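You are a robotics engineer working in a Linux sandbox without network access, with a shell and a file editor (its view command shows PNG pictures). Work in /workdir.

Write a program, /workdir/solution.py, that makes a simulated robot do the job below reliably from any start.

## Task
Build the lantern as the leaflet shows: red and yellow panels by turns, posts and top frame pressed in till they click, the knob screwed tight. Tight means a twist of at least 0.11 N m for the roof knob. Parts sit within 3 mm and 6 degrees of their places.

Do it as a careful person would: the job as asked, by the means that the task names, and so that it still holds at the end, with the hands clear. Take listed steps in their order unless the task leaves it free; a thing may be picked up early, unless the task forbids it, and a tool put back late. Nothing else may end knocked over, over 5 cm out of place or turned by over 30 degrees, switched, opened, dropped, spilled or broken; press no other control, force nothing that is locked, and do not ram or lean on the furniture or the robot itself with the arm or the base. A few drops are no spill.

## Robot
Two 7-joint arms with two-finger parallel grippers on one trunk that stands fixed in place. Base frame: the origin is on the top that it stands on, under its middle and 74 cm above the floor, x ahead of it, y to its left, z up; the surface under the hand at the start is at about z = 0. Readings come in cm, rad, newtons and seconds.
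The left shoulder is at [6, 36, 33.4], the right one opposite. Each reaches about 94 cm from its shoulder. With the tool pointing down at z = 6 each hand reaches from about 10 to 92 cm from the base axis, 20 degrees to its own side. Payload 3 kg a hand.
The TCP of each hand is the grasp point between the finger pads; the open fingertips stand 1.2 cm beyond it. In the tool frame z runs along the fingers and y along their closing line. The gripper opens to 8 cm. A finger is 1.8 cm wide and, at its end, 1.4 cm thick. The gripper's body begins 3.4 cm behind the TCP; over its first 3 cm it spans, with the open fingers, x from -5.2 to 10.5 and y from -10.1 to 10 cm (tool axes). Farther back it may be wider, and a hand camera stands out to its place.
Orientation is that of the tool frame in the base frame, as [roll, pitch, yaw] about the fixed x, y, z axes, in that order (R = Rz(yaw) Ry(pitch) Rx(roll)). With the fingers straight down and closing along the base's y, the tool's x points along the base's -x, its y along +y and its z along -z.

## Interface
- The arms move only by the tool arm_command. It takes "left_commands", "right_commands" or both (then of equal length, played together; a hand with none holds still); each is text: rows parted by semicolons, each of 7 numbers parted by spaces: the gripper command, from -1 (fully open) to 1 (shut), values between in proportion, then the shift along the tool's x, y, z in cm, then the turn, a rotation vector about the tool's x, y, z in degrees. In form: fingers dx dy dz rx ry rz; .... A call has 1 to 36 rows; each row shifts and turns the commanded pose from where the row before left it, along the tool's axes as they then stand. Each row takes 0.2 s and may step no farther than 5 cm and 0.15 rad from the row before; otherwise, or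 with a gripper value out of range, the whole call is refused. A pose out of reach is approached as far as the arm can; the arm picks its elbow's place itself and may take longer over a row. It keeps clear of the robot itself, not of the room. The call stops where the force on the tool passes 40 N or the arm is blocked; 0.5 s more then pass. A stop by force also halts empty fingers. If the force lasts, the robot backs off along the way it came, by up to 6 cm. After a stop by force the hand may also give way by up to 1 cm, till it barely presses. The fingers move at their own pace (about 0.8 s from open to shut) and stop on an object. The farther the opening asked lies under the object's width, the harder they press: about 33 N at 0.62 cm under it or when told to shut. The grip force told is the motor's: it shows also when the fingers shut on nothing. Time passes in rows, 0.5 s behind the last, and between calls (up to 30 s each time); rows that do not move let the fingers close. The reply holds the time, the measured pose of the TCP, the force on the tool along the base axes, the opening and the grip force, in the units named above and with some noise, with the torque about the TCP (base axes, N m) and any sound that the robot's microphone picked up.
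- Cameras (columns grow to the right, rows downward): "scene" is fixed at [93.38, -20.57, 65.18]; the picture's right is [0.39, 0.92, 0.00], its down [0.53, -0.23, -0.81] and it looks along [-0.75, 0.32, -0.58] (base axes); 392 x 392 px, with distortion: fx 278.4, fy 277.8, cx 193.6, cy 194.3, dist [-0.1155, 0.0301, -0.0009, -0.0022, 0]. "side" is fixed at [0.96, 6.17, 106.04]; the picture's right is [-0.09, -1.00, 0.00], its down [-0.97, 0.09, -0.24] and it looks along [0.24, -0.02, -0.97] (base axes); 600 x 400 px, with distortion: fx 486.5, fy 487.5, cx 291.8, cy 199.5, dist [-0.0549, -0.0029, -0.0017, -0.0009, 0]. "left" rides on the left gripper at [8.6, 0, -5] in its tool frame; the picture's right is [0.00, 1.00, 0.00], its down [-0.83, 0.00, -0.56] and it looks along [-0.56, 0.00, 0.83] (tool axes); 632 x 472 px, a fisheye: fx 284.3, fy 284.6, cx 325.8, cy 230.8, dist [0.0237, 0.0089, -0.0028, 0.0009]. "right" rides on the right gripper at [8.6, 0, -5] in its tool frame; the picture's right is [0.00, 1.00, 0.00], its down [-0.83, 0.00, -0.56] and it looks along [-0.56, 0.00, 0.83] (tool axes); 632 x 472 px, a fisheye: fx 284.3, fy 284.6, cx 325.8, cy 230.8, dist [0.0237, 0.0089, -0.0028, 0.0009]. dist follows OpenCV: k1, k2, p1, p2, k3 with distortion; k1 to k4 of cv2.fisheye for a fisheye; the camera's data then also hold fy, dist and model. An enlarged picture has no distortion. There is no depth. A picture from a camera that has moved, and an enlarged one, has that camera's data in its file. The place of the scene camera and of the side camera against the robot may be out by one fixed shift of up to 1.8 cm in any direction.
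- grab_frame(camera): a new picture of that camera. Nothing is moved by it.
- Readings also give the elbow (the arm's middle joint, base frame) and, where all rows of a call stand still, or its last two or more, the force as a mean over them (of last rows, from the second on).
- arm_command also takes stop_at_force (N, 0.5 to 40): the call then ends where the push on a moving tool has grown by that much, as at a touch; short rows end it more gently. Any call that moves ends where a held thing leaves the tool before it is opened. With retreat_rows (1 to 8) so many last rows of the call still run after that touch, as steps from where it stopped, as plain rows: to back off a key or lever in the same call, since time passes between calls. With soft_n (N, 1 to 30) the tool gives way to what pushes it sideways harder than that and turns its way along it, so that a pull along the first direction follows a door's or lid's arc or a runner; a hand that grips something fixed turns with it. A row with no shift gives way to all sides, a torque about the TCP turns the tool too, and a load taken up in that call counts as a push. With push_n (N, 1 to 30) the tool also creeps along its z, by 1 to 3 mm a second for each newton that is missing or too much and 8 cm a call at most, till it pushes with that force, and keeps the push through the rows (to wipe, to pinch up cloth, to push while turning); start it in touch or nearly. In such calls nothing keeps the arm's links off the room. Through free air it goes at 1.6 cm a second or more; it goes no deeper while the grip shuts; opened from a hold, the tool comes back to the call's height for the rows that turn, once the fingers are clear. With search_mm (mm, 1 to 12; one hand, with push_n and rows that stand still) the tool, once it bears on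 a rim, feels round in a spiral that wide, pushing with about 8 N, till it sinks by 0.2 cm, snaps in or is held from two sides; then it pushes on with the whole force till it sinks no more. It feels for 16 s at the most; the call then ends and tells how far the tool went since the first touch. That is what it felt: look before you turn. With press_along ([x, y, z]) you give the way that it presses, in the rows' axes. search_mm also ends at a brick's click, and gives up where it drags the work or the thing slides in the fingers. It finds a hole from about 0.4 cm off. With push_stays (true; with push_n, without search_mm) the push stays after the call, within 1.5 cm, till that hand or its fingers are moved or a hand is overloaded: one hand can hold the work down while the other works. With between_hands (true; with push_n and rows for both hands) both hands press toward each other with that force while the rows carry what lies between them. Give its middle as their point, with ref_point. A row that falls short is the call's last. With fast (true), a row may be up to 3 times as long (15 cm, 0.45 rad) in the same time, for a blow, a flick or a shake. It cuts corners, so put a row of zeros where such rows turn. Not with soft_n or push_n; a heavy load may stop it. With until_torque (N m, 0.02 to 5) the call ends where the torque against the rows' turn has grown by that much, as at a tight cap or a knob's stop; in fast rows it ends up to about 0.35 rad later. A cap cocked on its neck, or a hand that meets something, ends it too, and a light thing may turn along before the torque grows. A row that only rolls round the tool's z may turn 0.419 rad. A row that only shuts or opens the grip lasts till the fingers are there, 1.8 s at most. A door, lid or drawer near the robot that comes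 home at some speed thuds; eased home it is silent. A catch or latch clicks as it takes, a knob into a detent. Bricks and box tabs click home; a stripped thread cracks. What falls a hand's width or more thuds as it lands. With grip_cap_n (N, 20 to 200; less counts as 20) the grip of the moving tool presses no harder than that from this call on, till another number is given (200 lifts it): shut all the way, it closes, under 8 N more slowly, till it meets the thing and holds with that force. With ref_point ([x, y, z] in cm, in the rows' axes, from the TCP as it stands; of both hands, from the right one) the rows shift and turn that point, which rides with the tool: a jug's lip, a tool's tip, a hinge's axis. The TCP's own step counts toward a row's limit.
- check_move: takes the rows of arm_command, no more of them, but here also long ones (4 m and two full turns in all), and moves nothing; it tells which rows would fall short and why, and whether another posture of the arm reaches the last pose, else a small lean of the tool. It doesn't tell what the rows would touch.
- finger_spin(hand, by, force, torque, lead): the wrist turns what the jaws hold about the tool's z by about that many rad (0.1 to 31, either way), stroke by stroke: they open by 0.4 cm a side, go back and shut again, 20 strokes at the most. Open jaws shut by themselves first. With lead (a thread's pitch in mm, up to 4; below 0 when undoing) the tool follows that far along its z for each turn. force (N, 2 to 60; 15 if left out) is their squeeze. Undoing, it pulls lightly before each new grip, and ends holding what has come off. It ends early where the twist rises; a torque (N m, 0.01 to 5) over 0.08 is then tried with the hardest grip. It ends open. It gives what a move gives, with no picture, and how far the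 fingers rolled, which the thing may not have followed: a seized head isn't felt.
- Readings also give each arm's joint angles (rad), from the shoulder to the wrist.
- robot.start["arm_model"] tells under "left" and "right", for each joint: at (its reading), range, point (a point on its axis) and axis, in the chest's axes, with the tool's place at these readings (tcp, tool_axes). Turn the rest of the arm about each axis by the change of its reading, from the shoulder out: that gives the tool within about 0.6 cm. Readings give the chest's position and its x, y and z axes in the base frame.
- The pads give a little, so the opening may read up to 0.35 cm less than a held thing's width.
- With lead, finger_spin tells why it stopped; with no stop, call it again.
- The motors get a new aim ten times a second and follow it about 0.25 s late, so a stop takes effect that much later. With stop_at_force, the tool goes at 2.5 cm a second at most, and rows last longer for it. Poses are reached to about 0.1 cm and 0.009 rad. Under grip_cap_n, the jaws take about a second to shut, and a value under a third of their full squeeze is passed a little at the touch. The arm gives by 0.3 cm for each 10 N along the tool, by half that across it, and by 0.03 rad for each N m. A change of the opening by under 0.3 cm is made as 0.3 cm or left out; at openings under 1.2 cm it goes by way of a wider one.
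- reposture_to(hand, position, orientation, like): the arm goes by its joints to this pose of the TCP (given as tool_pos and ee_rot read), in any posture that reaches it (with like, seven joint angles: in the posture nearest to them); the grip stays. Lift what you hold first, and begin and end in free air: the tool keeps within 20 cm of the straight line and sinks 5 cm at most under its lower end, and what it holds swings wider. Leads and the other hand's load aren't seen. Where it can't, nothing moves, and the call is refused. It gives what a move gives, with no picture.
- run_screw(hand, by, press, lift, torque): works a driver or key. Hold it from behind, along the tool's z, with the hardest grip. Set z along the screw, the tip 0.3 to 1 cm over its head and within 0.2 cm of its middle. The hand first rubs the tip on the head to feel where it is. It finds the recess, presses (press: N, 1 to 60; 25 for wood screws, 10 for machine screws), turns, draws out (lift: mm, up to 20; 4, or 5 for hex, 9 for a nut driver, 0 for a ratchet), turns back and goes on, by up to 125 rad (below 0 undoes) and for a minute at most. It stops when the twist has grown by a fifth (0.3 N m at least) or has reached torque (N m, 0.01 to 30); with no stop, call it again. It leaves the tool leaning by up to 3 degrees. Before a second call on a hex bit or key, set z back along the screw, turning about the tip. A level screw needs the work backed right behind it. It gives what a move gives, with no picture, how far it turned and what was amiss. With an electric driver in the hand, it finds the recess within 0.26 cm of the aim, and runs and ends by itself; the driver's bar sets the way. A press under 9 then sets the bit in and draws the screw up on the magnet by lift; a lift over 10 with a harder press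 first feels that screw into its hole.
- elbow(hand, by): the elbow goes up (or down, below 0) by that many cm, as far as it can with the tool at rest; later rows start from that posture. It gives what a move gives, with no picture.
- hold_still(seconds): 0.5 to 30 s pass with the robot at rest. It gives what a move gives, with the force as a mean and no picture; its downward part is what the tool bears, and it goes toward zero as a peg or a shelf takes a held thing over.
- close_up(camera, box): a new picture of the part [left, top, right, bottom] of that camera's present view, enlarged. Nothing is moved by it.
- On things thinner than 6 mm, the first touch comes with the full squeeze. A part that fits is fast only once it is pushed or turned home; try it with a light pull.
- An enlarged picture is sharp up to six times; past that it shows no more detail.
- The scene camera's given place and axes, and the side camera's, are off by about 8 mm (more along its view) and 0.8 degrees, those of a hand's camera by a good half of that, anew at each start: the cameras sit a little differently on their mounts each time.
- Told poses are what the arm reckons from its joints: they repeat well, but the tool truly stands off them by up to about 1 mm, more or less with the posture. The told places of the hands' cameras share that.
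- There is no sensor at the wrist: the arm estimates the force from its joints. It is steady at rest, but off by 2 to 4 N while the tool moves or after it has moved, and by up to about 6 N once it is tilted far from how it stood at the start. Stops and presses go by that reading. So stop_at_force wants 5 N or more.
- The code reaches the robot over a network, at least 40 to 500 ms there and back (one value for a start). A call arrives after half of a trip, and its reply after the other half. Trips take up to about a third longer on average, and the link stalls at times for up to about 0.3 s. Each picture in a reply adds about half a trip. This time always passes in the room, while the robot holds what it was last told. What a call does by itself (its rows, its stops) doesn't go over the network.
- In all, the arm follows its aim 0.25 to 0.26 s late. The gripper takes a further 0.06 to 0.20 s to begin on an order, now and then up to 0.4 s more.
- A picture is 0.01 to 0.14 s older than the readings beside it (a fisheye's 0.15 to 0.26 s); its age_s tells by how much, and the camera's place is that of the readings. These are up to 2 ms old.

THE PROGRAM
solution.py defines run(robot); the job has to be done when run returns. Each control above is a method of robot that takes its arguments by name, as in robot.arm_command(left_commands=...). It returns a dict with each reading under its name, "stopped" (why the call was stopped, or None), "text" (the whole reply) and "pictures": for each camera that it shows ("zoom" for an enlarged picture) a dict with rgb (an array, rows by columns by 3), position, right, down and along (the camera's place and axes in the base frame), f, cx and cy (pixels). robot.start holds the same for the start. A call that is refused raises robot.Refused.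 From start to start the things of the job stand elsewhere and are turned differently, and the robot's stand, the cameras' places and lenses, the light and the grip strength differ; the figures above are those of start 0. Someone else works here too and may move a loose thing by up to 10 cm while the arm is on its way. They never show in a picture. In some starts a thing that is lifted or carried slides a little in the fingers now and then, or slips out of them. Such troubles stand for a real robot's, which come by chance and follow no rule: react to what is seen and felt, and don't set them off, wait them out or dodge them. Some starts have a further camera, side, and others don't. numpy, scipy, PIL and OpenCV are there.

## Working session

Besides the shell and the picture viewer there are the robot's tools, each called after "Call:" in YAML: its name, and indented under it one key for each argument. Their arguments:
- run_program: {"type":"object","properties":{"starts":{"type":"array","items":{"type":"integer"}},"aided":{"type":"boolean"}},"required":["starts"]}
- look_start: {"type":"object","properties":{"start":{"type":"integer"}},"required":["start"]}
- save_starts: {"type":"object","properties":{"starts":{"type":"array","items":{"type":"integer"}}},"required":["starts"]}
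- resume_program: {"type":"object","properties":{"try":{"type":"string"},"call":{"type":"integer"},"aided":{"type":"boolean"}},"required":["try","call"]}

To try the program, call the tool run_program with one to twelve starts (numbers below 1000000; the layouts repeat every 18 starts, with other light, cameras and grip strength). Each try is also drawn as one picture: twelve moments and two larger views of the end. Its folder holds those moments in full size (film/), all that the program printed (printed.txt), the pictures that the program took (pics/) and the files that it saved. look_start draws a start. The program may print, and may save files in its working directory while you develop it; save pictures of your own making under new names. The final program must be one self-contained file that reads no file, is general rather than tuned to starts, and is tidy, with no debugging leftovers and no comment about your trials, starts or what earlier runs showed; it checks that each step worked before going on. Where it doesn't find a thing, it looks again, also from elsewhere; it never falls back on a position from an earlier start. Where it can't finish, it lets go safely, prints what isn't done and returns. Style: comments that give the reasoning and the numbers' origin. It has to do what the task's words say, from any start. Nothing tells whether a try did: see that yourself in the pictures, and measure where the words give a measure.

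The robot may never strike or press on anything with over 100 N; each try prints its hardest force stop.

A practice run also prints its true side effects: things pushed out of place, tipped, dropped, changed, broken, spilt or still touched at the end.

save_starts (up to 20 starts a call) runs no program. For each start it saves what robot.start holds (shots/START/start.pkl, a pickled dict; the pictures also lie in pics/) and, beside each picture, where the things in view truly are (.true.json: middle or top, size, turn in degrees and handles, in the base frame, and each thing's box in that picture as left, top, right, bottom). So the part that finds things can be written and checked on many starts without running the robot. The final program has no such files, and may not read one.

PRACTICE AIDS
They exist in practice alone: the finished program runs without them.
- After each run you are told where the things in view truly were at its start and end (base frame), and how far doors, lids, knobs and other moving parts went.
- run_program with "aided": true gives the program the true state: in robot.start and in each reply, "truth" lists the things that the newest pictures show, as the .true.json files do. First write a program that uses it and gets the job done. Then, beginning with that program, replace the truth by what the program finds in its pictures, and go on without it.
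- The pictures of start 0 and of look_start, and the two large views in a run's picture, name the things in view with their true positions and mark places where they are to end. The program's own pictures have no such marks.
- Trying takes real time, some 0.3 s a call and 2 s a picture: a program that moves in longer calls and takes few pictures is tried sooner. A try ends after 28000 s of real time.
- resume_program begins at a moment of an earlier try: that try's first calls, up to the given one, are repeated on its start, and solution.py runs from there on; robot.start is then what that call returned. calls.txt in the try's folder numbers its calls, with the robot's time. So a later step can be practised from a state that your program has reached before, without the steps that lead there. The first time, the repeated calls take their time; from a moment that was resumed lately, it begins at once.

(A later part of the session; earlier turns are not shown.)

```bash
cd /workdir; cat src/6_planner.py
```

```text
# ------------------------------------------------------------------------------------------------
# Choosing arms, grips and routes
# ------------------------------------------------------------------------------------------------

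class Unfinished(Exception):
    """The job can't go on."""


class Setback(Exception):
    """A step went wrong, and is to be tried again after a new look."""


# One way to move a part: the arm, the tool's pose at the pick, the part's pose in the tool frame,
# the part's width and the jaws' opening, the part's pose at the goal, and its seat on the base
# (None if it is only set down).
Way = namedtuple("Way", "arm tool hold width opening goal seat")

LOOK_DISTANCE = 7.0     # a part is measured from this far before its grip
FINGER_ROOM = 0.6       # beside the part, for each open finger
CRUISE = 26.0           # at this height a held post passes over the standing ones, and the fingers over the knob


def in_the_open(pose):
    """Whether the hand is clear of the pedestals however it turns."""
    return pose[0, 3] > 28 or abs(pose[1, 3]) > 62


def crowding(gap, least, ample):
    """A cost that is 0 with an ample gap, rises to 3 at the least allowed, and is infinite below."""
    return np.where(gap < least, np.inf, 3 * np.clip((ample - gap) / (ample - least), 0, 1) ** 2)


def squared(pose):
    """A lying round part's pose, spun about its own axis till its y is level."""
    if abs(pose[2, 2]) > 0.9:
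        return pose
    level = unit(np.cross(UP, pose[:3, 2]))
    out = pose.copy()
    out[:3, :2] = np.c_[np.cross(level, pose[:3, 2]), level]
    return out


class Planner:
    def __init__(self, arms, table):
        self.arms, self.table = arms, table
        self.busy = set(arms)       # the arms that aren't parked

    def obstacles(self, *without):
        """Things that have been seen only from afar may stand 0.5 cm off."""
        return np.vstack([MAST, self.table.racks] + [thing.spheres + [0, 0, 0, 0.5 * (not thing.known)]
                                                     for thing in self.table.things if thing not in without])

    def costs(self, arm, tools, width, obstacles):
        """How awkward each tool pose is; infinite where it can't be taken."""
        costs = np.full(len(tools), np.inf)
        keep = np.flatnonzero((tools[:, 2, 2] < 0.1)
                              & (lowest(tools, width) > self.table.floor(tools[:, :3, 3]) - 0.03))
        if not len(keep):
            return costs
        strain, _, links = arm.postures(tools[keep])
        # The robot keeps its wrists about 18 cm from its pedestals' axes.
        clear = cdist(links[:, :3].reshape(-1, 3), PEDESTALS[:, :3]).reshape(len(keep), -1).min(1)
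        strain += 3 * np.clip((23 - clear) / 6, 0, 1.6) ** 2
        strain += crowding(pedestal_room(tools[keep]), -0.2, 2.5) + crowding(hand_gaps(tools[keep], width, PEDESTALS), 0.3, 1.5)
        strain += 0.04 * np.maximum(0, length(tools[keep, :2, 3] - arm.shoulder[:2]) - 45)
        keep, links, strain = (values[np.isfinite(strain)] for values in (keep, links, strain))
        if not len(keep):
            return costs
        tall = obstacles[obstacles[:, 2] > 4]
        room = (cdist(links.reshape(-1, 3), tall[:, :3]) - tall[:, 3]).min(1).reshape(len(keep), -1)
        room = np.minimum(room, links[..., 2] - 1.5).min(1) - 6.0       # the links' radius
        lean = np.arccos(np.clip(-tools[keep, 2, 2], -1, 1))
        costs[keep] = (strain + 1.0 * lean ** 2 + 1.0 * lean + crowding(room, 0.0, 5.0)
                       + crowding(hand_gaps(tools[keep], width, obstacles), 0.15, 1.3))
        return costs

    # ---- routes. A load is a (thing, way) pair, or None for an empty hand.

    def room_along(self, poses, load):
        """The least gap on a path for the hand and for its load."""
        poses = subdivided(poses, 3, 10)
        thing, way = load or (None, None)
        obstacles = np.vstack([self.obstacles(thing), PEDESTALS])
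        gaps = [hand_gaps(poses, way.width if load else OPEN, obstacles).min(), pedestal_room(poses).min() + 2]
        if load:
            gaps += [sphere_gap(moved_balls(pose @ way.hold, thing.kind.spheres), obstacles) for pose in poses]
        return min(gaps)

    def ways_out(self, arm, pose, height, load=None):
        """Paths from the pose up and out into the open, where the hand is free to turn; the
        roomiest first. Beside a pedestal the hand may have to rise only a little, or to back off
        along its fingers, so as to pass under the shoulder. And a wrist that rises past its own
        shoulder folds the elbow up to its stop, unless the flange keeps 33 cm from it."""
        paths, flange = [], -20.7 * pose[:3, 2]
        for rise, back in ((height, 0), (11, 0), (3, 9), (7, 0), (3, 0), (3, 4), (0, 4), (0, 0))[:6 if load else 8]:
            lifted = raised(pose, np.clip(height - pose[2, 3], 0, rise))
            clear = lifted @ shift(0, 0, -back)
            x, y, z = clear[:3, 3]
            y = arm.side * np.clip(arm.side * y, -18, 66)
            unfolded = arm.shoulder[0] - flange[0] + np.sqrt(max(0, 33 ** 2 - (y + flange[1] - arm.shoulder[1]) ** 2))
            outside = clear.copy()
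            outside[:3, 3] = min(52, max(x, 32, unfolded * (height >= CRUISE))), y, max(z, height)
            paths.append([lifted, clear, outside] if back else [lifted, outside])
            if height < CRUISE or in_the_open(pose) and x > unfolded - 3:
                return paths
        rooms = np.array([min(3.0, self.room_along(path, load)) for path in paths])
        return [paths[k] for k in np.argsort(-rooms, kind="stable")[:5] if rooms[k] > min(0.8, rooms.max() - 0.1)]

    def routes(self, arm, start, goal, load=None):
        """Yields routes at the least height that keeps clear of everything on the way across."""
        roll = arm.reading("joint angles")[6] if np.allclose(start, arm.pose) else None

        def through(out, back):
            return [*out, *arm.swing(out[-1], back[-1], roll), *back[-2::-1], goal]

        if load:
            # It is carried low where there is room, so that it doesn't fall far if it slips out.
            thing, way = load
            hang = max(end[2, 3] - apply(end @ way.hold, thing.kind.spheres[:, :3])[:, 2].min() for end in (start, goal))
            for height in (height for height in (hang + 6.5, hang + 11.5) if height < CRUISE):
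                path = through(*(self.ways_out(arm, end, height, load)[0] for end in (start, goal)))
                if self.room_along(path[:-1], load) > 1.5 and np.isfinite(
                        self.costs(arm, subdivided(path[:-1], 6, 20), way.width, self.obstacles(thing))).all():
                    yield path
                    break
        for height in (CRUISE, 32, 40):
            outs, backs = (self.ways_out(arm, end, height, load) for end in (start, goal))
            if self.room_along([outs[0][-1], *arm.swing(outs[0][-1], backs[0][-1], roll)], load) > 2.0:
                break
        for i, j in sorted(np.ndindex(len(outs), len(backs)), key=sum)[:8]:
            yield through(outs[i], backs[j])

    def route(self, arm, goal, load=None):
        """The first route from where the arm stands that the robot confirms, or None."""
        return next((path for path in self.routes(arm, arm.pose, goal, load) if arm.reaches(path)), None)

    def withdraw(self, arm, height=CRUISE, load=None):
        """Takes the hand up into the open; if no other way is free, then back the way it came."""
        for _ in range(4):
            outs = self.ways_out(arm, arm.pose, height, load)
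            if arm.way_back and length(arm.way_back[0][:3, 3] - arm.pose[:3, 3]) < 10:
                outs.append(arm.way_back)
            out = next((out for out in outs if arm.reaches(out)), None)
            if out and not arm.follow(out) or not self.work_loose(arm, load):
                return

    def work_loose(self, arm, load):
        """For an arm that is caught between its own limits: of the short moves in all directions,
        makes the one that gains the most room from the shoulders. Returns whether there was one."""
        def freedom(path):
            points = apply(path[-1], np.outer([0, -20.7], UP))
            return np.hypot(points[:, 0] - 6, np.abs(points[:, 1]) - 36).sum() + 0.5 * points[0, 2]

        start = arm.pose
        paths = [[raised(start, rise), shift(*step) @ raised(start, rise)] for rise in (0, 2.5)
                 for step in np.vstack([circle(size, slope * size, 8) for size in (4, 9) for slope in (-0.5, 0, 0.6)])]
        least = min(0.5, self.room_along([start, start], load) - 0.1)
        for path in sorted(paths, key=freedom, reverse=True)[:60]:
            if path[-1][2, 3] > min(start[2, 3] - 0.1, 12) and self.room_along(path, load) > least and arm.reaches(path):
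                note("LOOSE", arm.name, describe(start), describe(path[-1]))  #DEV
                arm.follow(path, stop_at_force=12)
                return True
        return False

    def untwist(self, arm, load=None):
        """Brings a wandered elbow back up. That swings the hand, so it is done high over the table."""
        self.withdraw(arm, 40, load)
        if arm.pose[2, 3] > 37:
            pose = arm.pose if load else downward(heading(arm.pose[:3, 3] - arm.shoulder))
            pose[:3, 3] = 42, arm.pose[1, 3], 40
            arm.reposture(pose)
        note("UNTWIST", arm.name, describe(arm.pose), arm.reading("joint angles"))  #DEV

    def park(self, arm):
        """Swings the arm out to its own side, where it leaves the whole table to the other."""
        place = shift(14, 76 * arm.side, 38) @ downward(80 * arm.side)
        self.withdraw(arm, 38)
        if arm.pose[2, 3] > 35:
            arm.reposture(place)
        if not arm.is_at(place):
            self.travel(arm, place)
        self.busy.remove(arm)

    def use(self, arm):
        """Parks the other arm, and draws this one out of a tight place. Arms with a load stay."""
        for other in self.arms:
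            if other is not arm and other in self.busy and not other.shut:
                self.park(other)
        if arm in self.busy and not arm.shut:
            if not in_the_open(arm.pose):
                self.withdraw(arm)
            if arm.twisted:
                note("twisted", arm.reading("joint angles"))  #DEV
                self.untwist(arm)

    def travel(self, arm, goal, load=None):
        path = self.route(arm, goal, load)
        stopped = arm.follow(path) if path else "out of reach"
        if stopped == "out of reach":
            note("REPOSTURE", arm.link.readings["text"][:200])  #DEV
            self.untwist(arm, load)
            path = self.route(arm, goal, load)
            stopped = arm.follow(path) if path else stopped
        note("travel", arm.name, describe(goal), step_between(arm.pose, goal), stopped, "via z%.0f" % max(p[2, 3] for p in path or [goal]))  #DEV
        if stopped or not arm.is_at(goal):
            raise Setback(f"the {arm.name} arm didn't get through")
        outside = [k for k, pose in enumerate(path) if in_the_open(pose)]
        arm.way_back = [] if in_the_open(goal) else path[max(outside, default=0):][::-1]

    def go(self, arm, goal):
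        self.use(arm)
        self.busy.add(arm)
        self.travel(arm, goal)

    def aside(self, arm, tool, step, held=None):
        """The tool pose moved by the level part of the step or by its opposite, whichever is easier."""
        sides = np.array([shift(*way * length(step) * unit(step * [1, 1, 0])) @ tool for way in (-1, 1)])
        costs = self.costs(arm, sides, OPEN, self.obstacles(held))
        return sides[np.argmin(np.minimum(costs, 50) + 0.02 * length(sides[:, :3, 3] - arm.shoulder))]

    def lookout(self, thing, way):
        """Where the hand stands to measure the thing: straight before its grip, or beside that
        place if the thing is edge-on or hidden from there."""
        look = backed(way.tool, LOOK_DISTANCE)
        eye = (look @ way.arm.camera)[:3, 3]
        if thing.kind.facing(thing.pose, eye) < 0.5:
            return self.aside(way.arm, look, 5 * thing.pose[:3, 1])
        if hidden(eye, thing.spheres[:, :3], self.table.spheres(thing) + [0, 0, 0, 0.1]).mean() > 0.8:
            return self.aside(way.arm, look, 8 * look[:3, 1])
        return look

    def overlooking(self, arm, tool, rise):
        """A leaning hand's camera looks past what lies under it. So that hand rises, to lift its
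        load over the posts, and stands back till the lantern is well within its picture."""
        for back in range(0, 21, 3):
            pose = shift(*(rise * (back > 0) * UP - back * unit(tool[:3, 2] * [1, 1, 0]))) @ tool
            x, _, z = (inverse(pose) @ self.table.lantern.pose)[:3, 3] - arm.camera[:3, 3]
            if tool[2, 2] < -0.9 or 3 < np.degrees(np.arctan2(-x, z)) < 55:
                break
        return pose

    def first_reachable(self, options):
        """Goes to the cheapest of (cost, arm, tool pose) that the robot can reach; returns the arm."""
        for cost, arm, tool in sorted(options, key=lambda option: option[0])[:12]:
            self.use(arm)
            if np.isfinite(cost) and self.route(arm, tool):
                self.go(arm, tool)
                return arm
        raise Setback("no place to look from")

    def go_and_see(self, thing, earlier=(), holder=None):
        """Brings a hand camera to where it sees the thing freely, from another side than the earlier
        views, and returns its arm. If one arm holds the thing, the other looks from its own side."""
        sight = unit(np.array([-0.35, 0.0, 1.0]))       # in the tool frame; it passes the fingers
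        near = (24 if holder else 16) + np.ptp(thing.spheres[:, :3], axis=0).max()
        tools = np.array([downward(yaw, pitch) for yaw in range(0, 360, 30) for pitch in (-15, 0, 20, 45, 65)] * 2)
        distances = np.repeat([near, near + 10], len(tools) // 2)
        eyes = thing.middle - distances[:, None] * (tools[:, :3, :3] @ sight)
        tools[:, :3, 3] = eyes - tools[:, :3, :3] @ self.arms[0].camera[:3, 3]
        obstacles = np.vstack([self.obstacles(), holder.spheres if holder else NO_BALLS])
        blockers = np.vstack([self.obstacles(thing), PEDESTALS, holder.spheres if holder else NO_BALLS])
        blockers = blockers[length(blockers[:, :3] - thing.middle) < near + 20]
        costs = 12 * np.array([hidden(eye, thing.spheres[:, :3], blockers).mean() for eye in eyes])
        costs += 0.1 * (distances - near) + 10 * (1 - thing.kind.facing(thing.pose, eyes))
        costs += crowding(hand_gaps(tools, OPEN, obstacles), 2.5, 5.0)
        for view in earlier:
            costs += [0.15 * max(0, 40 - angle_between(eye - thing.middle, view.eye - thing.middle)) for eye in eyes]
        if holder:
            costs[holder.side * (thing.middle[1] - tools[:, 1, 3]) < 12] = np.inf
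        options = []
        for arm in (arm for arm in self.arms if arm is not holder):
< truncated lines 273-311 >
...ANCE)]
            on_the_way = crowding(np.min(gaps, axis=0), 0.15, 0.6)
            for arm in self.arms:
                costs = np.full(len(tools), np.inf)
                costs[fits] = self.costs(arm, tools[fits], opening, obstacles) + on_the_way
                costs += grip.cost + 5 * lift + 5 * slant + abs(slew) / 12 + 0.3 * (arm not in self.busy)
                for row in np.arange(len(tools)).reshape(len(tilts), -1):
                    found += [(costs[k], Way(arm, tools[k], inverse(tools[k]) @ turned, grip.width, opening, None, None))
                              for k in row[np.argsort(costs[row])[:4]] if np.isfinite(costs[k])]
        return found

    def goals(self, thing, seats):
        """Where the thing may go: groups of (cost, pose, seat), the cheapest first in each.
        Setting it down for a new grip costs extra."""
        kind, extra = thing.kind, 6.0 + 6 * thing.set_down
        spots = self.free_spots(thing) if kind.small else []
        upright = self.stand_goals(thing) if kind in self.table.stands else self.upright_goals(thing, spots)
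        # A panel is laid down again only once it can then be stood up.
        lying = [] if seats and self.at_rack_end(thing) else self.lying_goals(thing, spots)
        groups = [[(extra + cost, pose, None) for cost, pose in sorted(group, key=lambda goal: goal[0])]
                  for group in (upright, lying)]
        return [group for group in ([(0.0, self.table.lantern.pose @ seat, seat) for seat in seats], *groups) if group]

    def at_rack_end(self, thing):
        """A panel that lies flat is stood up by a hand that leans far, and that has room only at
        the rack's far end. Returns what stands there, if the thing is such a panel."""
        if isinstance(thing.kind, Panel) and not self.table.racked(thing):
            end = max(self.table.stands[thing.kind], key=lambda stand: stand[0, 3])
            return next((other for other in self.table.things if self.table.racked(other)
                         and length(other.pose[:3, 3] - end[:3, 3]) < 1.2), None)
        return None

    def stand_goals(self, thing):
        """The rack's free places. Those farthest from the robot leave the most grips open."""
        stands, others = sorted(self.table.stands[thing.kind], key=lambda stand: -stand[0, 3]), self.table.spheres()
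        if self.table.racked(thing) and any(other.pose[2, 2] < 0.9 for other in self.table.of(RED) + self.table.of(YELLOW)):
            del stands[0]       # kept for the fallen panel
        free = [stand for stand in stands if sphere_gap(moved_balls(stand, thing.kind.spheres), others) > 0.3]
        return [(0.7 * k, stand) for k, stand in enumerate(free)]

    def upright_goals(self, thing, spots):
        """Standing it on a free spot is of use if it doesn't stand now, or stands elsewhere. The
        knob rights itself from 20 degrees, as it would tip only from 33."""
        leans = [(0, 0)] + [(lean, yaw) for lean in (10, 20) for yaw in ALL_ROUND if thing.kind is KNOB]
        return [(lean / 10, shift(*spot) @ shift(0, 0, 0.86 * np.sin(np.radians(lean))) @ turn("z", yaw) @ turn("y", lean))
                for spot in spots if thing.pose[2, 2] < 0.9 or length((spot - thing.middle)[:2]) > 10
                for lean, yaw in leans]

    def lying_goals(self, thing, spots):
        """What is upside down has to lie first; anything else is laid down only as a last resort.
        It is laid so that a hand that leans over its top end by 45 degrees can take it up again."""
        kind, rise = thing.kind, thing.pose[2, 2]
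        if rise > 0.9 and kind not in self.table.stands:
            return []
        poses = [shift(*spot) @ turn("z", yaw) @ kind.centred(rest)
                 for spot in spots for yaw in range(0, 360, 30) for rest in kind.rests[1:]]
        poses = [pose for pose in poses if length(pose[:3, 3] - thing.pose[:3, 3]) > 4 or pose[:3, 2] @ thing.pose[:3, 2] < 0.7]
        if not poses:
            return []
        tools = np.array([shift(*(pose @ kind.grips[0].frame)[:2, 3], max(pose[2, 3], self.table.floor(pose[None, :3, 3])[0] + 1.6))
                          @ downward(heading(pose[:3, 2]), 45) for pose in poses])
        obstacles, rack = self.obstacles(thing), self.table.stands.get(kind)
        costs = np.min([self.costs(arm, tools, 5.6, obstacles) for arm in self.arms
                        if not rack or arm.side * rack[0][1, 3] > 0], axis=0)       # the one that reaches the rack
        costs += 4 if rise < -0.5 else 10 + 8 * max(rise, 0)
        return [(cost, pose) for cost, pose in zip(costs, poses)
                if np.isfinite(cost) and sphere_gap(moved_balls(pose, kind.spheres), obstacles) > 1]

    def free_spots(self, thing):
        """The roomiest flat spot before each arm and between the two, not so near to an arm that
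        its elbow would have to fold."""
        spots = self.table.spots((16, 47), (-54, 55), 3)
        spots = spots[length(np.abs(spots[:, :2]) - self.arms[0].shoulder[:2]) > 30]
        obstacles = self.obstacles(thing)
        room = cdist(spots[:, :2], obstacles[:, :2]) - obstacles[:, 3]
        merit = np.minimum(room.min(1), 7) + 0.3 * np.minimum(room[:, obstacles[:, 2] > 3].min(1), 20)
        merit -= 0.05 * length(np.abs(spots[:, :2]) - (40, 25))
        best = [np.argmax(np.where(np.abs(spots[:, 1] - y) <= 18, merit, -np.inf)) for y in (-36, 0, 36)]
        return [spots[k] for k in best if room[k].min() > 4]

    def places(self, thing, way, goals):
        """The way completed by each of the best goals of a group, with their costs."""
        kind, options = thing.kind, []
        spins = np.array([turn("z", spin) for spin in range(0, 360, kind.period or 15)])
        for cost, pose, seat in goals:
            # The jaws have to open level, or one of them would shove the part.
            slant = np.abs((pose @ spins @ inverse(way.hold))[:, 2, 1])
            level = slant < min(0.2, slant.min() + 0.03)
            options += [(cost, pose @ spin, None if seat is None else seat @ spin) for spin in spins[level]]
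        if not options:
            return []
        poses = np.array([pose for _, pose, _ in options])
        tools = poses @ inverse(way.hold)
        # The fingertips have to stay above the top. A part that is laid down may fall the last bit.
        lift = np.maximum(0, 0.1 + self.table.floor(tools[:, :3, 3]) - lowest(tools, way.width))
        poses[:, 2, 3] += lift
        costs = self.costs(way.arm, poses @ inverse(way.hold), max(1.4, way.width + 2 * FINGER_ROOM), self.obstacles(thing))
        costs += [cost for cost, _, _ in options] + np.where(lift > 1.1 * (poses[:, 2, 2] < 0.5), np.inf, 3 * lift)
        if kind is KNOB and options[0][2] is not None:
            costs[tools[:, 2, 2] > -0.996] = np.inf       # it is screwed on by turning about the tool's axis
        return [(costs[k], way._replace(goal=poses[k], seat=options[k][2]))
                for k in np.argsort(costs)[:4] if np.isfinite(costs[k])]

    def approach(self, thing, way):
        """A path to the way's pick that the robot confirms, or None."""
        self.use(way.arm)
        paths = (path + [backed(way.tool, LOOK_DISTANCE), way.tool]
                 for path in self.routes(way.arm, way.arm.pose, self.lookout(thing, way)))
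        return next((path for path in paths if way.arm.reaches(path)), None)

    def delivers(self, thing, way, approach):
        """Whether the robot can go on from the end of the approach to the way's goal."""
        tool = way.goal @ inverse(way.hold)
        paths = self.routes(way.arm, approach[-1], raised(tool, thing.kind.fitting.hover), (thing, way))
        return any(way.arm.reaches([*approach, *path, tool]) for path in paths)

    def choose(self, thing, seats):
        """The cheapest way to move the thing that the robot confirms, or None. Goals are worked out
        only for the picks that come to the front of the queue."""
        groups, order = self.goals(thing, seats), itertools.count()
        queue = [(cost + goals[0][0], next(order), 0, way, goals) for cost, way in self.picks(thing) for goals in groups]
        heapq.heapify(queue)
        refused = []        # tool poses that the robot can't reach; those like them are put off
        while queue and len(refused) < 40:
            cost, _, delay, way, goals = heapq.heappop(queue)
            arm, ends = way.arm, [way.tool] + ([] if way.goal is None else [way.goal @ inverse(way.hold)])
            apart = [length(step_between(end, pose) * [0.1, 0.1, 0.1, 1, 1, 1])
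                     for other, pose in refused + 3 * thing.failed if other is arm for end in ends]
            doubt = 0.7 * sum(gap < 0.45 for gap in apart)
            if min(apart, default=1) < 1e-6:
                continue
            if doubt > delay:
                heapq.heappush(queue, (cost + doubt - delay, next(order), doubt, way, goals))
            elif way.goal is None:
                for extra, whole in self.places(thing, way, goals):
                    heapq.heappush(queue, (cost - goals[0][0] + extra, next(order), delay, whole, None))
            else:
                approach = self.approach(thing, way)
                if approach and self.delivers(thing, way, approach):
                    note("WAY", round(cost, 1), arm.name, describe(way.tool), "->", describe(ends[1]), way.seat is not None, way.width)  #DEV
                    return way
                note(" way?", round(cost, 1), arm.name, describe(way.tool), "->", describe(ends[1]), bool(approach), arm.link.readings["text"][:170])  #DEV
                refused.append((arm, ends[bool(approach)]))
        return None

    def in_the_way(self, thing):
        """A small part that has to move before the thing can, or None."""
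        others = [other for other in self.table.things if other is not thing and other.kind.small]
        options = []
        for cost, way in sorted(self.picks(thing, *others), key=lambda option: option[0])[:80]:
            path = np.array([backed(way.tool, distance) for distance in (0, 3.5, LOOK_DISTANCE)])
            blocking = [other for other in others if hand_gaps(path, way.opening, other.spheres).min() < 0.7]
            if blocking:
                options.append((cost + 5 * len(blocking), way, blocking))
        for _, way, blocking in sorted(options, key=lambda option: option[0])[:20]:
            if self.approach(thing, way):
                return min(blocking, key=lambda other: length(other.middle - thing.middle))
        return None

    def drag_steps(self, thing):
        """Level steps for a fallen part, the best first, with their costs: for what the part would
        run into, and for how hard it would be to take where it ends, however it has turned by then."""
        steps = np.vstack([circle(distance, 0, 16) for distance in (4, 7, 11, 15)])
        obstacles, along = self.obstacles(thing), heading(thing.pose[:3, 2])
        ends = (thing.middle + steps) * [1, 1, 0]
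        ends[:, 2] = self.table.floor(ends) + 1.6
        tools = np.array([shift(*end) @ downward(along + swing + flip, pitch) for end in ends
                          for swing in (-25, 25) for flip in (0, 180) for pitch in (0, 45)])
        grips = np.min([self.costs(arm, tools, 5.6, obstacles) for arm in self.arms], axis=0)
        costs = np.minimum(grips.reshape(len(steps), 2, -1).min(2), 10).mean(1) + 0.15 * length(steps)
        near = np.vstack([obstacles, PEDESTALS])
        near = near[length(near[:, :3] - thing.middle) < 32]
        touch = min(0, sphere_gap(thing.spheres, near))
        for k, step in enumerate(steps):
            gaps = [sphere_gap(thing.spheres + np.r_[part * step, 0], near)
                    for part in np.linspace(0, 1, 1 + int(length(step)))[1:]]
            costs[k] += 2 * np.maximum(0, touch - np.array(gaps)).sum() ** 0.5
        costs += thing.stuck * RANDOM.random(len(steps))        # so that what failed isn't just repeated
        return [(costs[k], steps[k]) for k in np.argsort(costs)[:10]]

    def choose_drag(self, thing):
        """The arm, the tool's pose on the thing and the step by which to drag it, or None."""
        # The fingertips go on its middle line, as they would tip it and slide off at an edge.
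        spheres, points = thing.spheres, apply(thing.pose, np.outer([0.35, 0.7, 1, 1.3, 1.65], thing.kind.middle))
        for point in points:
            point[2] = spheres[length(spheres[:, :2] - point[:2]) < 1.0, 2:].sum(1).max(initial=point[2])
        tools = np.array([shift(*point) @ downward(yaw, pitch) @ shift(0.9 * np.sign(pitch), 0, -1.2)
                          for point in points for yaw in range(0, 360, 15) for pitch in (0, 25, 45, 60)])
        obstacles = self.obstacles(thing)
        free = hand_gaps(np.array([backed(tool, LOOK_DISTANCE) for tool in tools]), OPEN, obstacles) > 0.3
        tools = tools[free & (hand_gaps(shift(0, 0, 2) @ tools, 0, thing.spheres) > 0.2)]
        options, steps = [], self.drag_steps(thing)
        for arm in self.arms:
            costs = self.costs(arm, tools, 0, obstacles)
            best = [k for k in np.argsort(costs)[:60] if np.isfinite(costs[k])]
            for cost, step in steps if best else ():
                later = np.max([self.costs(arm, shift(*part * step) @ tools[best], 0, obstacles)
                                for part in (0.25, 0.5, 0.75, 1)], axis=0)
                # Taken by its leading end, it trails behind the fingers.
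                lead = (apply(tools[best], 1.2 * UP[None])[:, 0] - thing.middle) @ unit(step)
                totals = cost + 0.5 * np.maximum(costs[best], later) + 0.3 * np.abs(lead - 2)
                options += [(totals[k], arm, tools[best[k]], step) for k in np.argsort(totals)[:3]]
        for cost, arm, tool, step in sorted(options, key=lambda option: option[0])[:20]:
            self.use(arm)
            end = shift(*step) @ tool
            if np.isfinite(cost) and any(arm.reaches([*path, tool, end, backed(end, LOOK_DISTANCE)])
                                         for path in self.routes(arm, arm.pose, backed(tool, LOOK_DISTANCE))):
                note("DRAG", round(cost, 1), arm.name, describe(tool), step)  #DEV
                return arm, tool, step
        return None

    def still_fits(self, thing, way):
        """Whether the hand has room at the goal with the hold as it has turned out."""
        tool = way.goal @ inverse(way.hold)
        return np.isfinite(self.costs(way.arm, tool[None], way.width + 0.4, self.obstacles(thing))[0])

    def choose_again(self, thing, way, seats):
        """A new goal for a thing that has shifted in the fingers."""
        options = [option for goals in self.goals(thing, seats) for option in self.places(thing, way, goals)]
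        for _, whole in sorted(options, key=lambda option: option[0]):
            if self.delivers(thing, whole, [way.arm.pose]):
                return whole
        return None
```

```bash
cd /workdir; ls runs | tail -12; grep -v "fit#\|truth" runs/041_start117/log.txt | cut -c1-230 | head -120
```

```text
037_start107
037_start108
038_start107
038_start59
039_start109
039_start115
039_start117
039_start118
039_start120
039_start125
040_start117
041_start117
   3 ===== knob (40.00 54.00 0.15 T10.0 y-119.8) 1350.6 call 897
   7 travel left (42.00 55.12 13.85 t0.0 h-150 y30) [-0.052  0.049 -0.031 -0.001 -0.005  0.002] None via z26
   9 seek knob (40.25 54.34 0.00 T0.0 y-8.5) 0.714
  16 travel left (40.75 54.33 13.88 t15.0 h30 y-150) [-0.029 -0.028 -0.074  0.001 -0.002  0.002] None via z26
  18 seek knob (40.15 54.00 0.00 T0.0 y-23.1) 0.714
  20 identify knob (40.17 54.00 -0.02 T0.1 y-6.8) 0.956 0.848 #3
  22 WAY 0.6 left (40.17 54.00 1.43 t0.1 h-55 y-52) -> (27.41 5.58 20.33 t0.2 h-92 y2) True 2.55
  26 travel left (40.17 53.99 8.43 t0.1 h-55 y-52) [-0.018 -0.06  -0.013 -0.     0.001 -0.003] None via z26
  30     settle [ 0.041  0.042  0.008 -0.001  0.001 -0.001]
  32     settle [ 0.009 -0.024  0.018 -0.001  0.001 -0.001]
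  33 gripped knob 2.52 [-0.024 -0.    -0.018]
  39 travel left (27.39 5.57 22.81 t0.2 h-92 y2) [ 0.076 -0.035  0.044  0.002  0.002 -0.002] None via z23
  51 travel right (49.18 -6.95 38.10 t65.0 h-30 y-30) [ 0.046  0.036 -0.026  0.004 -0.003 -0.004] None via z38
  62       lean [('blos', 0), ('fish', 0), ('blos', 0), ('fish', 0), ('blos', 0)] [([27.4, 5.7, 1.2], -88.0)]
  63       @ arm_ 1406.8 [27.45, 5.6, 21.03] F [-2.6, 1.2, 1.7] w2.52 P[ 0  0  0  0  ?  0] n6 B[27.4, 5.7] y-88 t0 R[27.5, 5.6, 15.9] K([27.4, 5.5, 21.6], 1)
  63     settle [ 0.007 -0.008  0.029 -0.     0.002  0.005]
  65    ! 935 arm_command ['stopped in row 1 (left hand): the force on the tool changed by as much as was asked; the commanded pose now li']
  65       @ arm_ 1408.1 [27.41, 5.54, 20.48] F [-2.3, 1.6, 2.0] w2.52 P[ 0  0  0  0  ?  0] n6 B[27.4, 5.7] y-88 t0 R[27.5, 5.6, 15.9] K([27.4, 5.5, 21.0], 1)
  65  touch 0.181 [0. 0.] [-0.047 -0.052] [-2.3  1.6  2. ]
  85       @ arm_ 1416.5 [27.68, 5.52, 20.17] F [-2.2, 7.9, 9.2] w2.52 P[ 0  0  0  0  ?  0] n6 B[27.7, 5.6] y-90 t0 R[27.8, 5.4, 16.0] K([27.7, 5.5, 20.7], 0)
  85  stroke 208.205 188.274 0.0 None (27.68 5.52 20.17 t0.4 h104 y159) [-0.04 -0.17  0.02] [-2.2  7.9  9.2] 2.52 [([27.7, 5.6, 1.2], -90.0)]
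  89       @ arm_ 1418.5 [27.7, 5.56, 20.14] F [-3.4, -0.1, 0.5] w3.32 P[ 0  0  0  0  ?  0] n6 B[27.7, 5.5] y-90 t0 R[27.8, 5.5, 15.9] K([27.7, 5.5, 20.7], 0)
  91       @ arm_ 1421.2 [27.63, 5.36, 19.83] F [-3.2, 0.7, 0.5] w3.32 P[ 0  0  0  0  ?  0] n5 B[27.7, 5.5] y-90 t0 R[27.8, 5.5, 15.9] K([27.7, 5.5, 20.7], 0)
  92       @ arm_ 1422.4 [27.42, 5.46, 20.4] F [-2.5, 0.2, 1.8] w3.32 P[ 0  0  0  0  ?  0] n6 B[27.7, 5.5] y-90 t0 R[27.8, 5.5, 15.9] K([27.7, 5.5, 20.7], 0)
  92     settle [ 0.039  0.02   0.024  0.004 -0.002  0.004]
  93       @ arm_ 1423.6 [27.43, 5.48, 20.45] F [-1.6, 1.0, 0.8] w3.32 P[ 0  0  0  0  ?  0] n6 B[27.7, 5.5] y-90 t0 R[27.8, 5.5, 15.9] K([27.7, 5.5, 20.7], 0)
  93     settle [ 0.029 -0.    -0.026  0.004 -0.002  0.004]
  93       @ arm_ 1424.7 [27.43, 5.49, 20.45] F [-2.1, 1.0, 2.4] w3.32 P[ 0  0  0  0  ?  0] n6 B[27.7, 5.5] y-90 t0 R[27.8, 5.5, 15.9] K([27.7, 5.5, 20.7], 0)
  93     settle [ 0.029 -0.01  -0.026 -0.005  0.004 -0.001]
  94       @ arm_ 1425.9 [27.47, 5.44, 20.35] F [-2.3, 0.7, 1.1] w3.32 P[ 0  0  0  0  ?  0] n6 B[27.7, 5.5] y-90 t0 R[27.8, 5.5, 15.9] K([27.7, 5.5, 20.7], 0)
  94     settle [-0.011  0.04   0.074 -0.002 -0.005 -0.001]
  97       @ arm_ 1427.1 [27.46, 5.48, 20.36] F [-3.5, 2.2, 0.8] w2.52 P[ 0  0  0  0  ?  0] n6 B[27.7, 5.5] y-90 t0 R[27.8, 5.5, 15.9] K([27.7, 5.5, 20.7], 0)
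  97  regrip (27.46 5.48 20.36 t0.2 h-4 y17) 2.52
 135       @ arm_ 1434.2 [27.76, 5.25, 20.4] F [5.6, -3.6, 9.1] w2.52 P[-1 -5 -1 -2  ? +1] n5 B[27.8, 5.2] y-93 t1 R[27.6, 5.2, 16.1] K([27.5, 5.3, 20.7], 1)
 135  stroke 223.732 201.509 188.274 None (27.76 5.25 20.40 t1.0 h123 y160) [-0.2  -0.05  0.02] [ 5.6 -3.6  9.1] 2.52 [([27.8, 5.2, 1.3], -93.0)]
 142       @ arm_ 1436.8 [27.83, 5.2, 20.41] F [-1.7, 0.9, -0.1] w3.32 P[ 0 -5  0 -3  ? +1] n5 B[27.8, 5.2] y-93 t0 R[27.8, 5.1, 15.9] K([27.8, 5.2, 20.6], 0)
 145       @ arm_ 1439.6 [27.53, 5.51, 19.82] F [-1.7, -0.3, 1.7] w3.32 P[ 0 -5  0 -3  ? +1] n6 B[27.8, 5.2] y-93 t0 R[27.8, 5.1, 15.9] K([27.8, 5.2, 20.6], 0)
 146       @ arm_ 1440.8 [27.41, 5.45, 20.42] F [-1.4, 0.5, 1.6] w3.32 P[ 0 -5  0 -3  ? +1] n6 B[27.8, 5.2] y-93 t0 R[27.8, 5.1, 15.9] K([27.8, 5.2, 20.6], 0)
 146     settle [ 0.049  0.03  -0.056  0.011  0.001  0.009]
 148       @ arm_ 1442.0 [27.45, 5.47, 20.35] F [-2.1, 0.9, 1.0] w3.32 P[ 0 -5  0 -4  ? +1] n6 B[27.8, 5.2] y-93 t0 R[27.8, 5.1, 15.9] K([27.8, 5.2, 20.6], 0)
 148     settle [ 0.009  0.01   0.014 -0.004 -0.003 -0.006]
 149       @ arm_ 1443.1 [27.46, 5.46, 20.37] F [-1.7, -0.6, 1.9] w3.32 P[ 0 -5  0 -4  ? +1] n6 B[27.8, 5.2] y-93 t0 R[27.8, 5.2, 15.9] K([27.8, 5.2, 20.6], 0)
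 149     settle [-0.001  0.02  -0.006 -0.003 -0.003  0.003]
 150       @ arm_ 1444.3 [27.48, 5.36, 20.43] F [-0.6, -3.7, 2.9] w2.46 P[-1 -5  0 -3  ? -2] n6 B[27.7, 5.2] y-93 t1 R[27.7, 5.4, 16.0] K([27.6, 5.4, 20.7], 1)
 150  regrip (27.48 5.36 20.43 t0.1 h-74 y16) 2.46
 164       @ arm_ 1451.4 [27.69, 5.44, 20.35] F [4.5, -3.6, 9.3] w2.48 P[-1 -5  0 -4  ? -2] n6 B[27.7, 5.3] y-93 t1 R[27.6, 5.5, 16.0] K([27.6, 5.5, 20.6], 1)
 164  stroke 223.732 201.91 389.783 None (27.69 5.44 20.35 t0.8 h113 y159) [-0.22 -0.14  0.09] [ 4.5 -3.6  9.3] 2.48 [([27.7, 5.3, 1.3], -93.0)]
 167       @ arm_ 1453.9 [27.76, 5.34, 20.29] F [-2.3, 1.2, 0.3] w3.36 P[ 0 -5  0 -5  ? -2] n5 B[27.7, 5.3] y-93 t0 R[27.7, 5.3, 15.9] K([27.7, 5.3, 20.6], 0)
 169       @ arm_ 1456.7 [27.49, 5.67, 19.89] F [-2.9, 0.9, 0.1] w3.36 P[ 0 -5  0 -5  ? -2] n6 B[27.7, 5.3] y-93 t0 R[27.7, 5.3, 15.9] K([27.7, 5.3, 20.6], 0)
 170       @ arm_ 1457.9 [27.38, 5.49, 20.26] F [-2.2, 0.0, 2.2] w3.36 P[ 0 -5  0 -5  ? -2] n6 B[27.7, 5.3] y-93 t0 R[27.7, 5.3, 15.9] K([27.7, 5.3, 20.6], 0)
 170     settle [ 0.079 -0.01   0.044  0.005  0.003  0.007]
 171       @ arm_ 1459.0 [27.48, 5.46, 20.31] F [-1.1, 1.0, 1.4] w3.36 P[ 0 -5  0 -5  ? -2] n6 B[27.7, 5.3] y-93 t0 R[27.7, 5.3, 15.9] K([27.7, 5.3, 20.6], 0)
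 171     settle [-0.021  0.02  -0.006 -0.003 -0.001 -0.002]
 173       @ arm_ 1460.2 [27.52, 5.39, 20.35] F [-0.6, -1.2, 1.1] w2.46 P[-1 -5  0 -4  ? -2] n6 B[27.7, 5.3] y-93 t0 R[27.6, 5.4, 16.0] K([27.6, 5.4, 20.6], 0)
 173  regrip (27.52 5.39 20.35 t0.3 h-2 y16) 2.46
 198       @ arm_ 1467.6 [27.65, 5.37, 20.23] F [4.4, -5.2, 10.1] w2.48 P[ 0 -5  0 -5  ? -2] n5 B[27.6, 5.3] y-93 t0 R[27.6, 5.4, 16.0] K([27.6, 5.4, 20.5], 0)
 198  stroke 224.42 209.015 591.694 None (27.65 5.37 20.23 t1.1 h125 y152) [-0.24  0.18  0.07] [ 4.4 -5.2 10.1] 2.48 [([27.6, 5.3, 1.2], -93.0)]
 202       @ arm_ 1470.1 [27.67, 5.32, 20.2] F [-0.4, 0.4, 0.6] w3.36 P[ 0 -5  0 -5  ? -2] n5 B[27.6, 5.3] y-93 t0 R[27.6, 5.4, 15.9] K([27.6, 5.3, 20.5], 0)
 204       @ arm_ 1473.1 [27.49, 5.65, 19.72] F [-1.4, 0.9, 0.5] w3.36 P[ 0 -5  0 -5  ? -2] n6 B[27.6, 5.3] y-93 t0 R[27.6, 5.4, 15.9] K([27.6, 5.3, 20.5], 0)
 205       @ arm_ 1474.2 [27.44, 5.42, 20.19] F [-1.0, 0.2, 0.0] w3.36 P[ 0 -5  0 -5  ? -2] n6 B[27.6, 5.3] y-93 t0 R[27.6, 5.4, 15.9] K([27.6, 5.3, 20.5], 0)
 205     settle [0.019 0.06  0.052 0.001 0.002 0.004]
 206       @ arm_ 1475.4 [27.41, 5.56, 20.21] F [-1.6, 1.0, 1.4] w3.36 P[ 0 -5  0 -5  ? -2] n6 B[27.6, 5.3] y-93 t0 R[27.6, 5.4, 15.9] K([27.6, 5.3, 20.5], 0)
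 206     settle [ 0.049 -0.08   0.032  0.001  0.002  0.004]
 207       @ arm_ 1476.5 [27.46, 5.39, 20.22] F [-2.2, 0.5, 0.5] w3.36 P[ 0 -5  0 -5  ? -2] n6 B[27.6, 5.3] y-93 t0 R[27.6, 5.4, 15.9] K([27.6, 5.3, 20.5], 0)
 207     settle [-0.001  0.09   0.022  0.001  0.002 -0.005]
 208       @ arm_ 1477.7 [27.49, 5.53, 20.29] F [-2.5, 0.5, 1.7] w3.36 P[ 0 -5  0 -5  ? -2] n6 B[27.6, 5.3] y-93 t0 R[27.6, 5.4, 15.9] K([27.6, 5.3, 20.5], 0)
 208     settle [-0.031 -0.05  -0.048  0.003 -0.006  0.002]
 209       @ arm_ 1478.9 [27.48, 5.47, 20.26] F [-2.0, 1.0, 1.2] w3.36 P[ 0 -5  0 -5  ? -2] n6 B[27.6, 5.3] y-93 t0 R[27.6, 5.4, 15.9] K([27.6, 5.3, 20.5], 0)
 211       @ arm_ 1480.2 [27.51, 5.42, 20.26] F [-0.7, -1.6, 1.3] w2.52 P[ 0 -5  0 -5  ? -3] n6 B[27.6, 5.4] y-93 t0 R[27.6, 5.5, 16.0] K([27.6, 5.4, 20.5], 0)
 211  regrip (27.51 5.42 20.26 t0.1 h164 y15) 2.52
 235       @ arm_ 1488.8 [27.61, 5.35, 20.19] F [-0.6, -4.0, 10.3] w2.52 P[ 0 -5  0 -5  ? -3] n5 B[27.6, 5.4] y-93 t0 R[27.5, 5.4, 15.9] K([27.6, 5.4, 20.5], 0)
 235  stroke 224.707 209.874 800.709 None (27.61 5.35 20.19 t0.5 h124 y151) [-0.29  0.18  0.02] [-0.6 -4.  10.3] 2.52 [([27.6, 5.4, 1.2], -93.0)]
 239       @ arm_ 1490.8 [27.61, 5.35, 20.19] F [-0.7, 1.7, 0.5] w3.32 P[ 0 -5  0 -5  ? -3] n5 B[27.6, 5.4] y-93 t0 R[27.5, 5.4, 15.9] K([27.6, 5.4, 20.5], 0)
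 241       @ arm_ 1493.8 [27.48, 5.64, 19.64] F [-2.5, 0.0, 0.9] w3.32 P[ 0 -5  0 -5  ? -3] n6 B[27.6, 5.4] y-93 t0 R[27.5, 5.4, 15.9] K([27.6, 5.4, 20.5], 0)
 242       @ arm_ 1495.0 [27.46, 5.44, 20.2] F [-1.4, 2.1, 0.6] w3.32 P[ 0 -5  0 -5  ? -3] n6 B[27.6, 5.4] y-93 t0 R[27.5, 5.4, 15.9] K([27.6, 5.4, 20.5], 0)
 242     settle [-0.001  0.04  -0.021 -0.002 -0.     0.008]
 243       @ arm_ 1496.2 [27.44, 5.56, 20.21] F [-0.7, 1.6, 2.6] w3.32 P[ 0 -5  0 -5  ? -3] n6 B[27.6, 5.4] y-93 t0 R[27.5, 5.4, 15.9] K([27.6, 5.4, 20.5], 0)
 243     settle [ 0.019 -0.08  -0.031 -0.001 -0.002  0.   ]
 244       @ arm_ 1497.3 [27.47, 5.45, 20.14] F [-1.7, 0.0, 1.3] w3.32 P[ 0 -5  0 -5  ? -3] n6 B[27.6, 5.4] y-93 t0 R[27.5, 5.4, 15.9] K([27.6, 5.4, 20.5], 0)
 244     settle [-0.011  0.03   0.039  0.002  0.008  0.   ]
 245       @ arm_ 1498.5 [27.48, 5.52, 20.17] F [-2.2, 1.0, 1.3] w3.32 P[ 0 -5  0 -5  ? -3] n6 B[27.6, 5.4] y-93 t0 R[27.5, 5.4, 15.9] K([27.6, 5.4, 20.5], 0)
 245     settle [-0.021 -0.04   0.009 -0.001 -0.004  0.   ]
 248       @ arm_ 1499.6 [27.5, 5.45, 20.19] F [-1.4, -0.5, 0.7] w2.48 P[ 0 -5  0 -5  ? -3] n6 B[27.6, 5.4] y-93 t0 R[27.5, 5.5, 16.0] K([27.5, 5.4, 20.5], 0)
 248  regrip (27.50 5.45 20.19 t0.1 h-24 y14) 2.48
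 275       @ arm_ 1507.8 [27.56, 5.4, 20.06] F [-3.0, -2.1, 8.7] w2.48 P[ 0 -5  0 -5  ? -4] n6 B[27.5, 5.4] y-93 t0 R[27.5, 5.5, 15.9] K([27.5, 5.4, 20.4], 0)
 275  stroke 224.592 209.76 1010.583 None (27.56 5.40 20.06 t0.4 h115 y150) [-0.21 -0.22 -0.02] [-3.  -2.1  8.7] 2.48 [([27.5, 5.4, 1.2], -93.0)]
 278       @ arm_ 1509.5 [27.55, 5.4, 20.05] F [-3.3, 0.7, 0.3] w3.36 P[ 0 -5  0 -5  ? -4] n6 B[27.5, 5.4] y-93 t0 R[27.5, 5.5, 15.9] K([27.5, 5.4, 20.4], 0)
 279       @ arm_ 1512.4 [27.43, 5.67, 19.64] F [-3.0, 1.3, 0.2] w3.36 P[ 0 -5  0 -5  ? -4] n6 B[27.5, 5.4] y-93 t0 R[27.5, 5.5, 15.9] K([27.5, 5.4, 20.4], 0)
 280       @ arm_ 1513.8 [27.45, 5.42, 20.11] F [-0.4, 1.8, 0.9] w3.36 P[ 0 -5  0 -5  ? -4] n6 B[27.5, 5.4] y-93 t0 R[27.5, 5.5, 15.9] K([27.5, 5.4, 20.4], 0)
 280     settle [0.009 0.06  0.007 0.001 0.002 0.001]
 281       @ arm_ 1515.0 [27.42, 5.51, 20.17] F [-1.2, 0.1, 2.2] w3.36 P[ 0 -5  0 -5  ? -4] n6 B[27.5, 5.4] y-93 t0 R[27.5, 5.5, 15.9] K([27.5, 5.4, 20.4], 0)
 281     settle [ 0.039 -0.03  -0.053  0.002  0.     0.001]
 282       @ arm_ 1516.2 [27.42, 5.43, 20.19] F [-0.7, -1.7, 2.3] w2.52 P[ 0 -5  0 -5  ? -4] n6 B[27.5, 5.4] y-93 t0 R[27.5, 5.5, 16.0] K([27.5, 5.4, 20.4], 0)
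 282  regrip (27.42 5.43 20.19 t0.1 h155 y13) 2.52
 308       @ arm_ 1523.7 [27.57, 5.39, 20.08] F [-3.3, 2.0, 10.8] w2.52 P[ 0 -5  0 -5  ? -5] n6 B[27.5, 5.4] y-93 t0 R[27.5, 5.5, 15.9] K([27.5, 5.4, 20.3], 0)
 308  stroke 224.134 210.218 1220.343 None (27.57 5.39 20.08 t0.1 h-19 y149) [-0.42 -0.09 -0.01] [-3.3  2.  10.8] 2.52 [([27.5, 5.4, 1.2], -93.0)]
 311       @ arm_ 1525.3 [27.57, 5.39, 20.07] F [-2.9, 1.8, 1.2] w3.32 P[ 0 -5  0 -5  ? -5] n6 B[27.5, 5.4] y-93 t0 R[27.5, 5.5, 15.9] K([27.5, 5.4, 20.3], 0)
 312       @ arm_ 1528.3 [27.58, 5.49, 19.63] F [-2.0, 0.0, 1.1] w3.32 P[ 0 -5  0 -5  ? -5] n6 B[27.5, 5.4] y-93 t0 R[27.5, 5.5, 15.9] K([27.5, 5.4, 20.3], 0)
 313       @ arm_ 1529.4 [27.51, 5.48, 20.07] F [-2.5, 1.2, 1.6] w3.32 P[ 0 -5  0 -5  ? -5] n6 B[27.5, 5.4] y-93 t0 R[27.5, 5.5, 15.9] K([27.5, 5.4, 20.3], 0)
 313     settle [-0.051 -0.    -0.016  0.001 -0.003  0.009]
 313       @ arm_ 1530.6 [27.39, 5.47, 20.1] F [-1.4, 1.9, 0.9] w3.32 P[ 0 -5  0 -5  ? -5] n6 B[27.5, 5.4] y-93 t0 R[27.5, 5.5, 15.9] K([27.5, 5.4, 20.3], 0)
 313     settle [ 0.069  0.01  -0.046 -0.003  0.004 -0.   ]
 314       @ arm_ 1531.7 [27.49, 5.44, 20.05] F [-2.1, 2.0, 1.5] w3.32 P[ 0 -5  0 -5  ? -5] n6 B[27.5, 5.4] y-93 t0 R[27.5, 5.5, 15.9] K([27.5, 5.4, 20.3], 0)
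 314     settle [-0.031  0.04   0.004  0.    -0.003  0.   ]
 316       @ arm_ 1533.2 [27.47, 5.42, 20.03] F [-1.3, 0.2, 1.4] w2.48 P[ 0 -5  0 -5  ? -5] n6 B[27.5, 5.4] y-93 t0 R[27.5, 5.5, 15.9] K([27.5, 5.4, 20.3], 0)
 316  regrip (27.47 5.42 20.03 t0.2 h3 y14) 2.48
 342       @ arm_ 1540.5 [27.52, 5.42, 19.91] F [-1.2, -3.8, 7.5] w2.48 P[ 0 -5  0 -5  ? -5] n6 B[27.5, 5.4] y-93 t0 R[27.5, 5.5, 15.9] K([27.5, 5.4, 20.3], 0)
 342  stroke 224.936 210.104 1430.561 None (27.52 5.42 19.91 t0.3 h132 y150) [-0.56 -0.06 -0.11] [-1.2 -3.8  7.5] 2.48 [([27.5, 5.4, 1.2], -93.0)]
 347       @ arm_ 1543.1 [27.52, 5.42, 19.91] F [-1.9, 1.0, -0.8] w3.36 P[ 0 -5  0 -5  ? -5] n6 B[27.5, 5.4] y-93 t0 R[27.5, 5.5, 15.9] K([27.5, 5.4, 20.3], 0)
 348       @ arm_ 1546.0 [27.51, 5.67, 19.5] F [-1.0, 0.3, 1.7] w3.36 P[ 0 -5  0 -5  ? -5] n6 B[27.5, 5.4] y-93 t0 R[27.5, 5.5, 15.9] K([27.5, 5.4, 20.3], 0)
 349       @ arm_ 1547.2 [27.46, 5.41, 20.01] F [-1.5, 0.2, 1.5] w3.36 P[ 0 -5  0 -5  ? -5] n6 B[27.5, 5.4] y-93 t0 R[27.5, 5.5, 15.9] K([27.5, 5.4, 20.3], 0)
 349     settle [-0.001  0.07  -0.018 -0.002 -0.006  0.009]
 349       @ arm_ 1548.4 [27.44, 5.49, 20.03] F [-3.0, 1.5, -0.3] w3.36 P[ 0 -5  0 -5  ? -5] n6 B[27.5, 5.4] y-93 t0 R[27.5, 5.5, 15.9] K([27.5, 5.4, 20.3], 0)
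 349     settle [ 0.019 -0.01  -0.038  0.001  0.002  0.002]
 351       @ arm_ 1549.8 [27.45, 5.46, 20.03] F [-2.3, -0.6, -0.6] w2.52 P[ 0 -5  0 -5  ? -5] n6 B[27.5, 5.4] y-93 t0 R[27.5, 5.5, 15.9] K([27.5, 5.4, 20.3], 0)
 351  regrip (27.45 5.46 20.03 t0.1 h155 y14) 2.52
 368       @ arm_ 1558.8 [27.54, 5.45, 19.96] F [0.3, 1.9, 10.2] w2.52 P[ 0 -5  0 -5  ? -5] n6 B[27.5, 5.4] y-93 t0 R[27.5, 5.5, 15.9] K([27.5, 5.4, 20.2], 0)
 368  stroke 224.821 209.932 1640.665 None (27.54 5.45 19.96 t0.1 h-171 y150) [-0.46 -0.11 -0.09] [ 0.3  1.9 10.2] 2.52 [([27.5, 5.4, 1.2], -93.0)]
 370       @ arm_ 1560.8 [27.55, 5.45, 19.96] F [-1.1, 2.0, 0.6] w3.32 P[ 0 -5  0 -5  ? -5] n6 B[27.5, 5.4] y-93 t0 R[27.5, 5.5, 15.9] K([27.5, 5.4, 20.2], 0)
 372       @ arm_ 1563.8 [27.45, 5.54, 19.59] F [-2.8, 0.9, 0.6] w3.32 P[ 0 -5  0 -5  ? -5] n6 B[27.5, 5.4] y-93 t0 R[27.5, 5.5, 15.9] K([27.5, 5.4, 20.2], 0)
```

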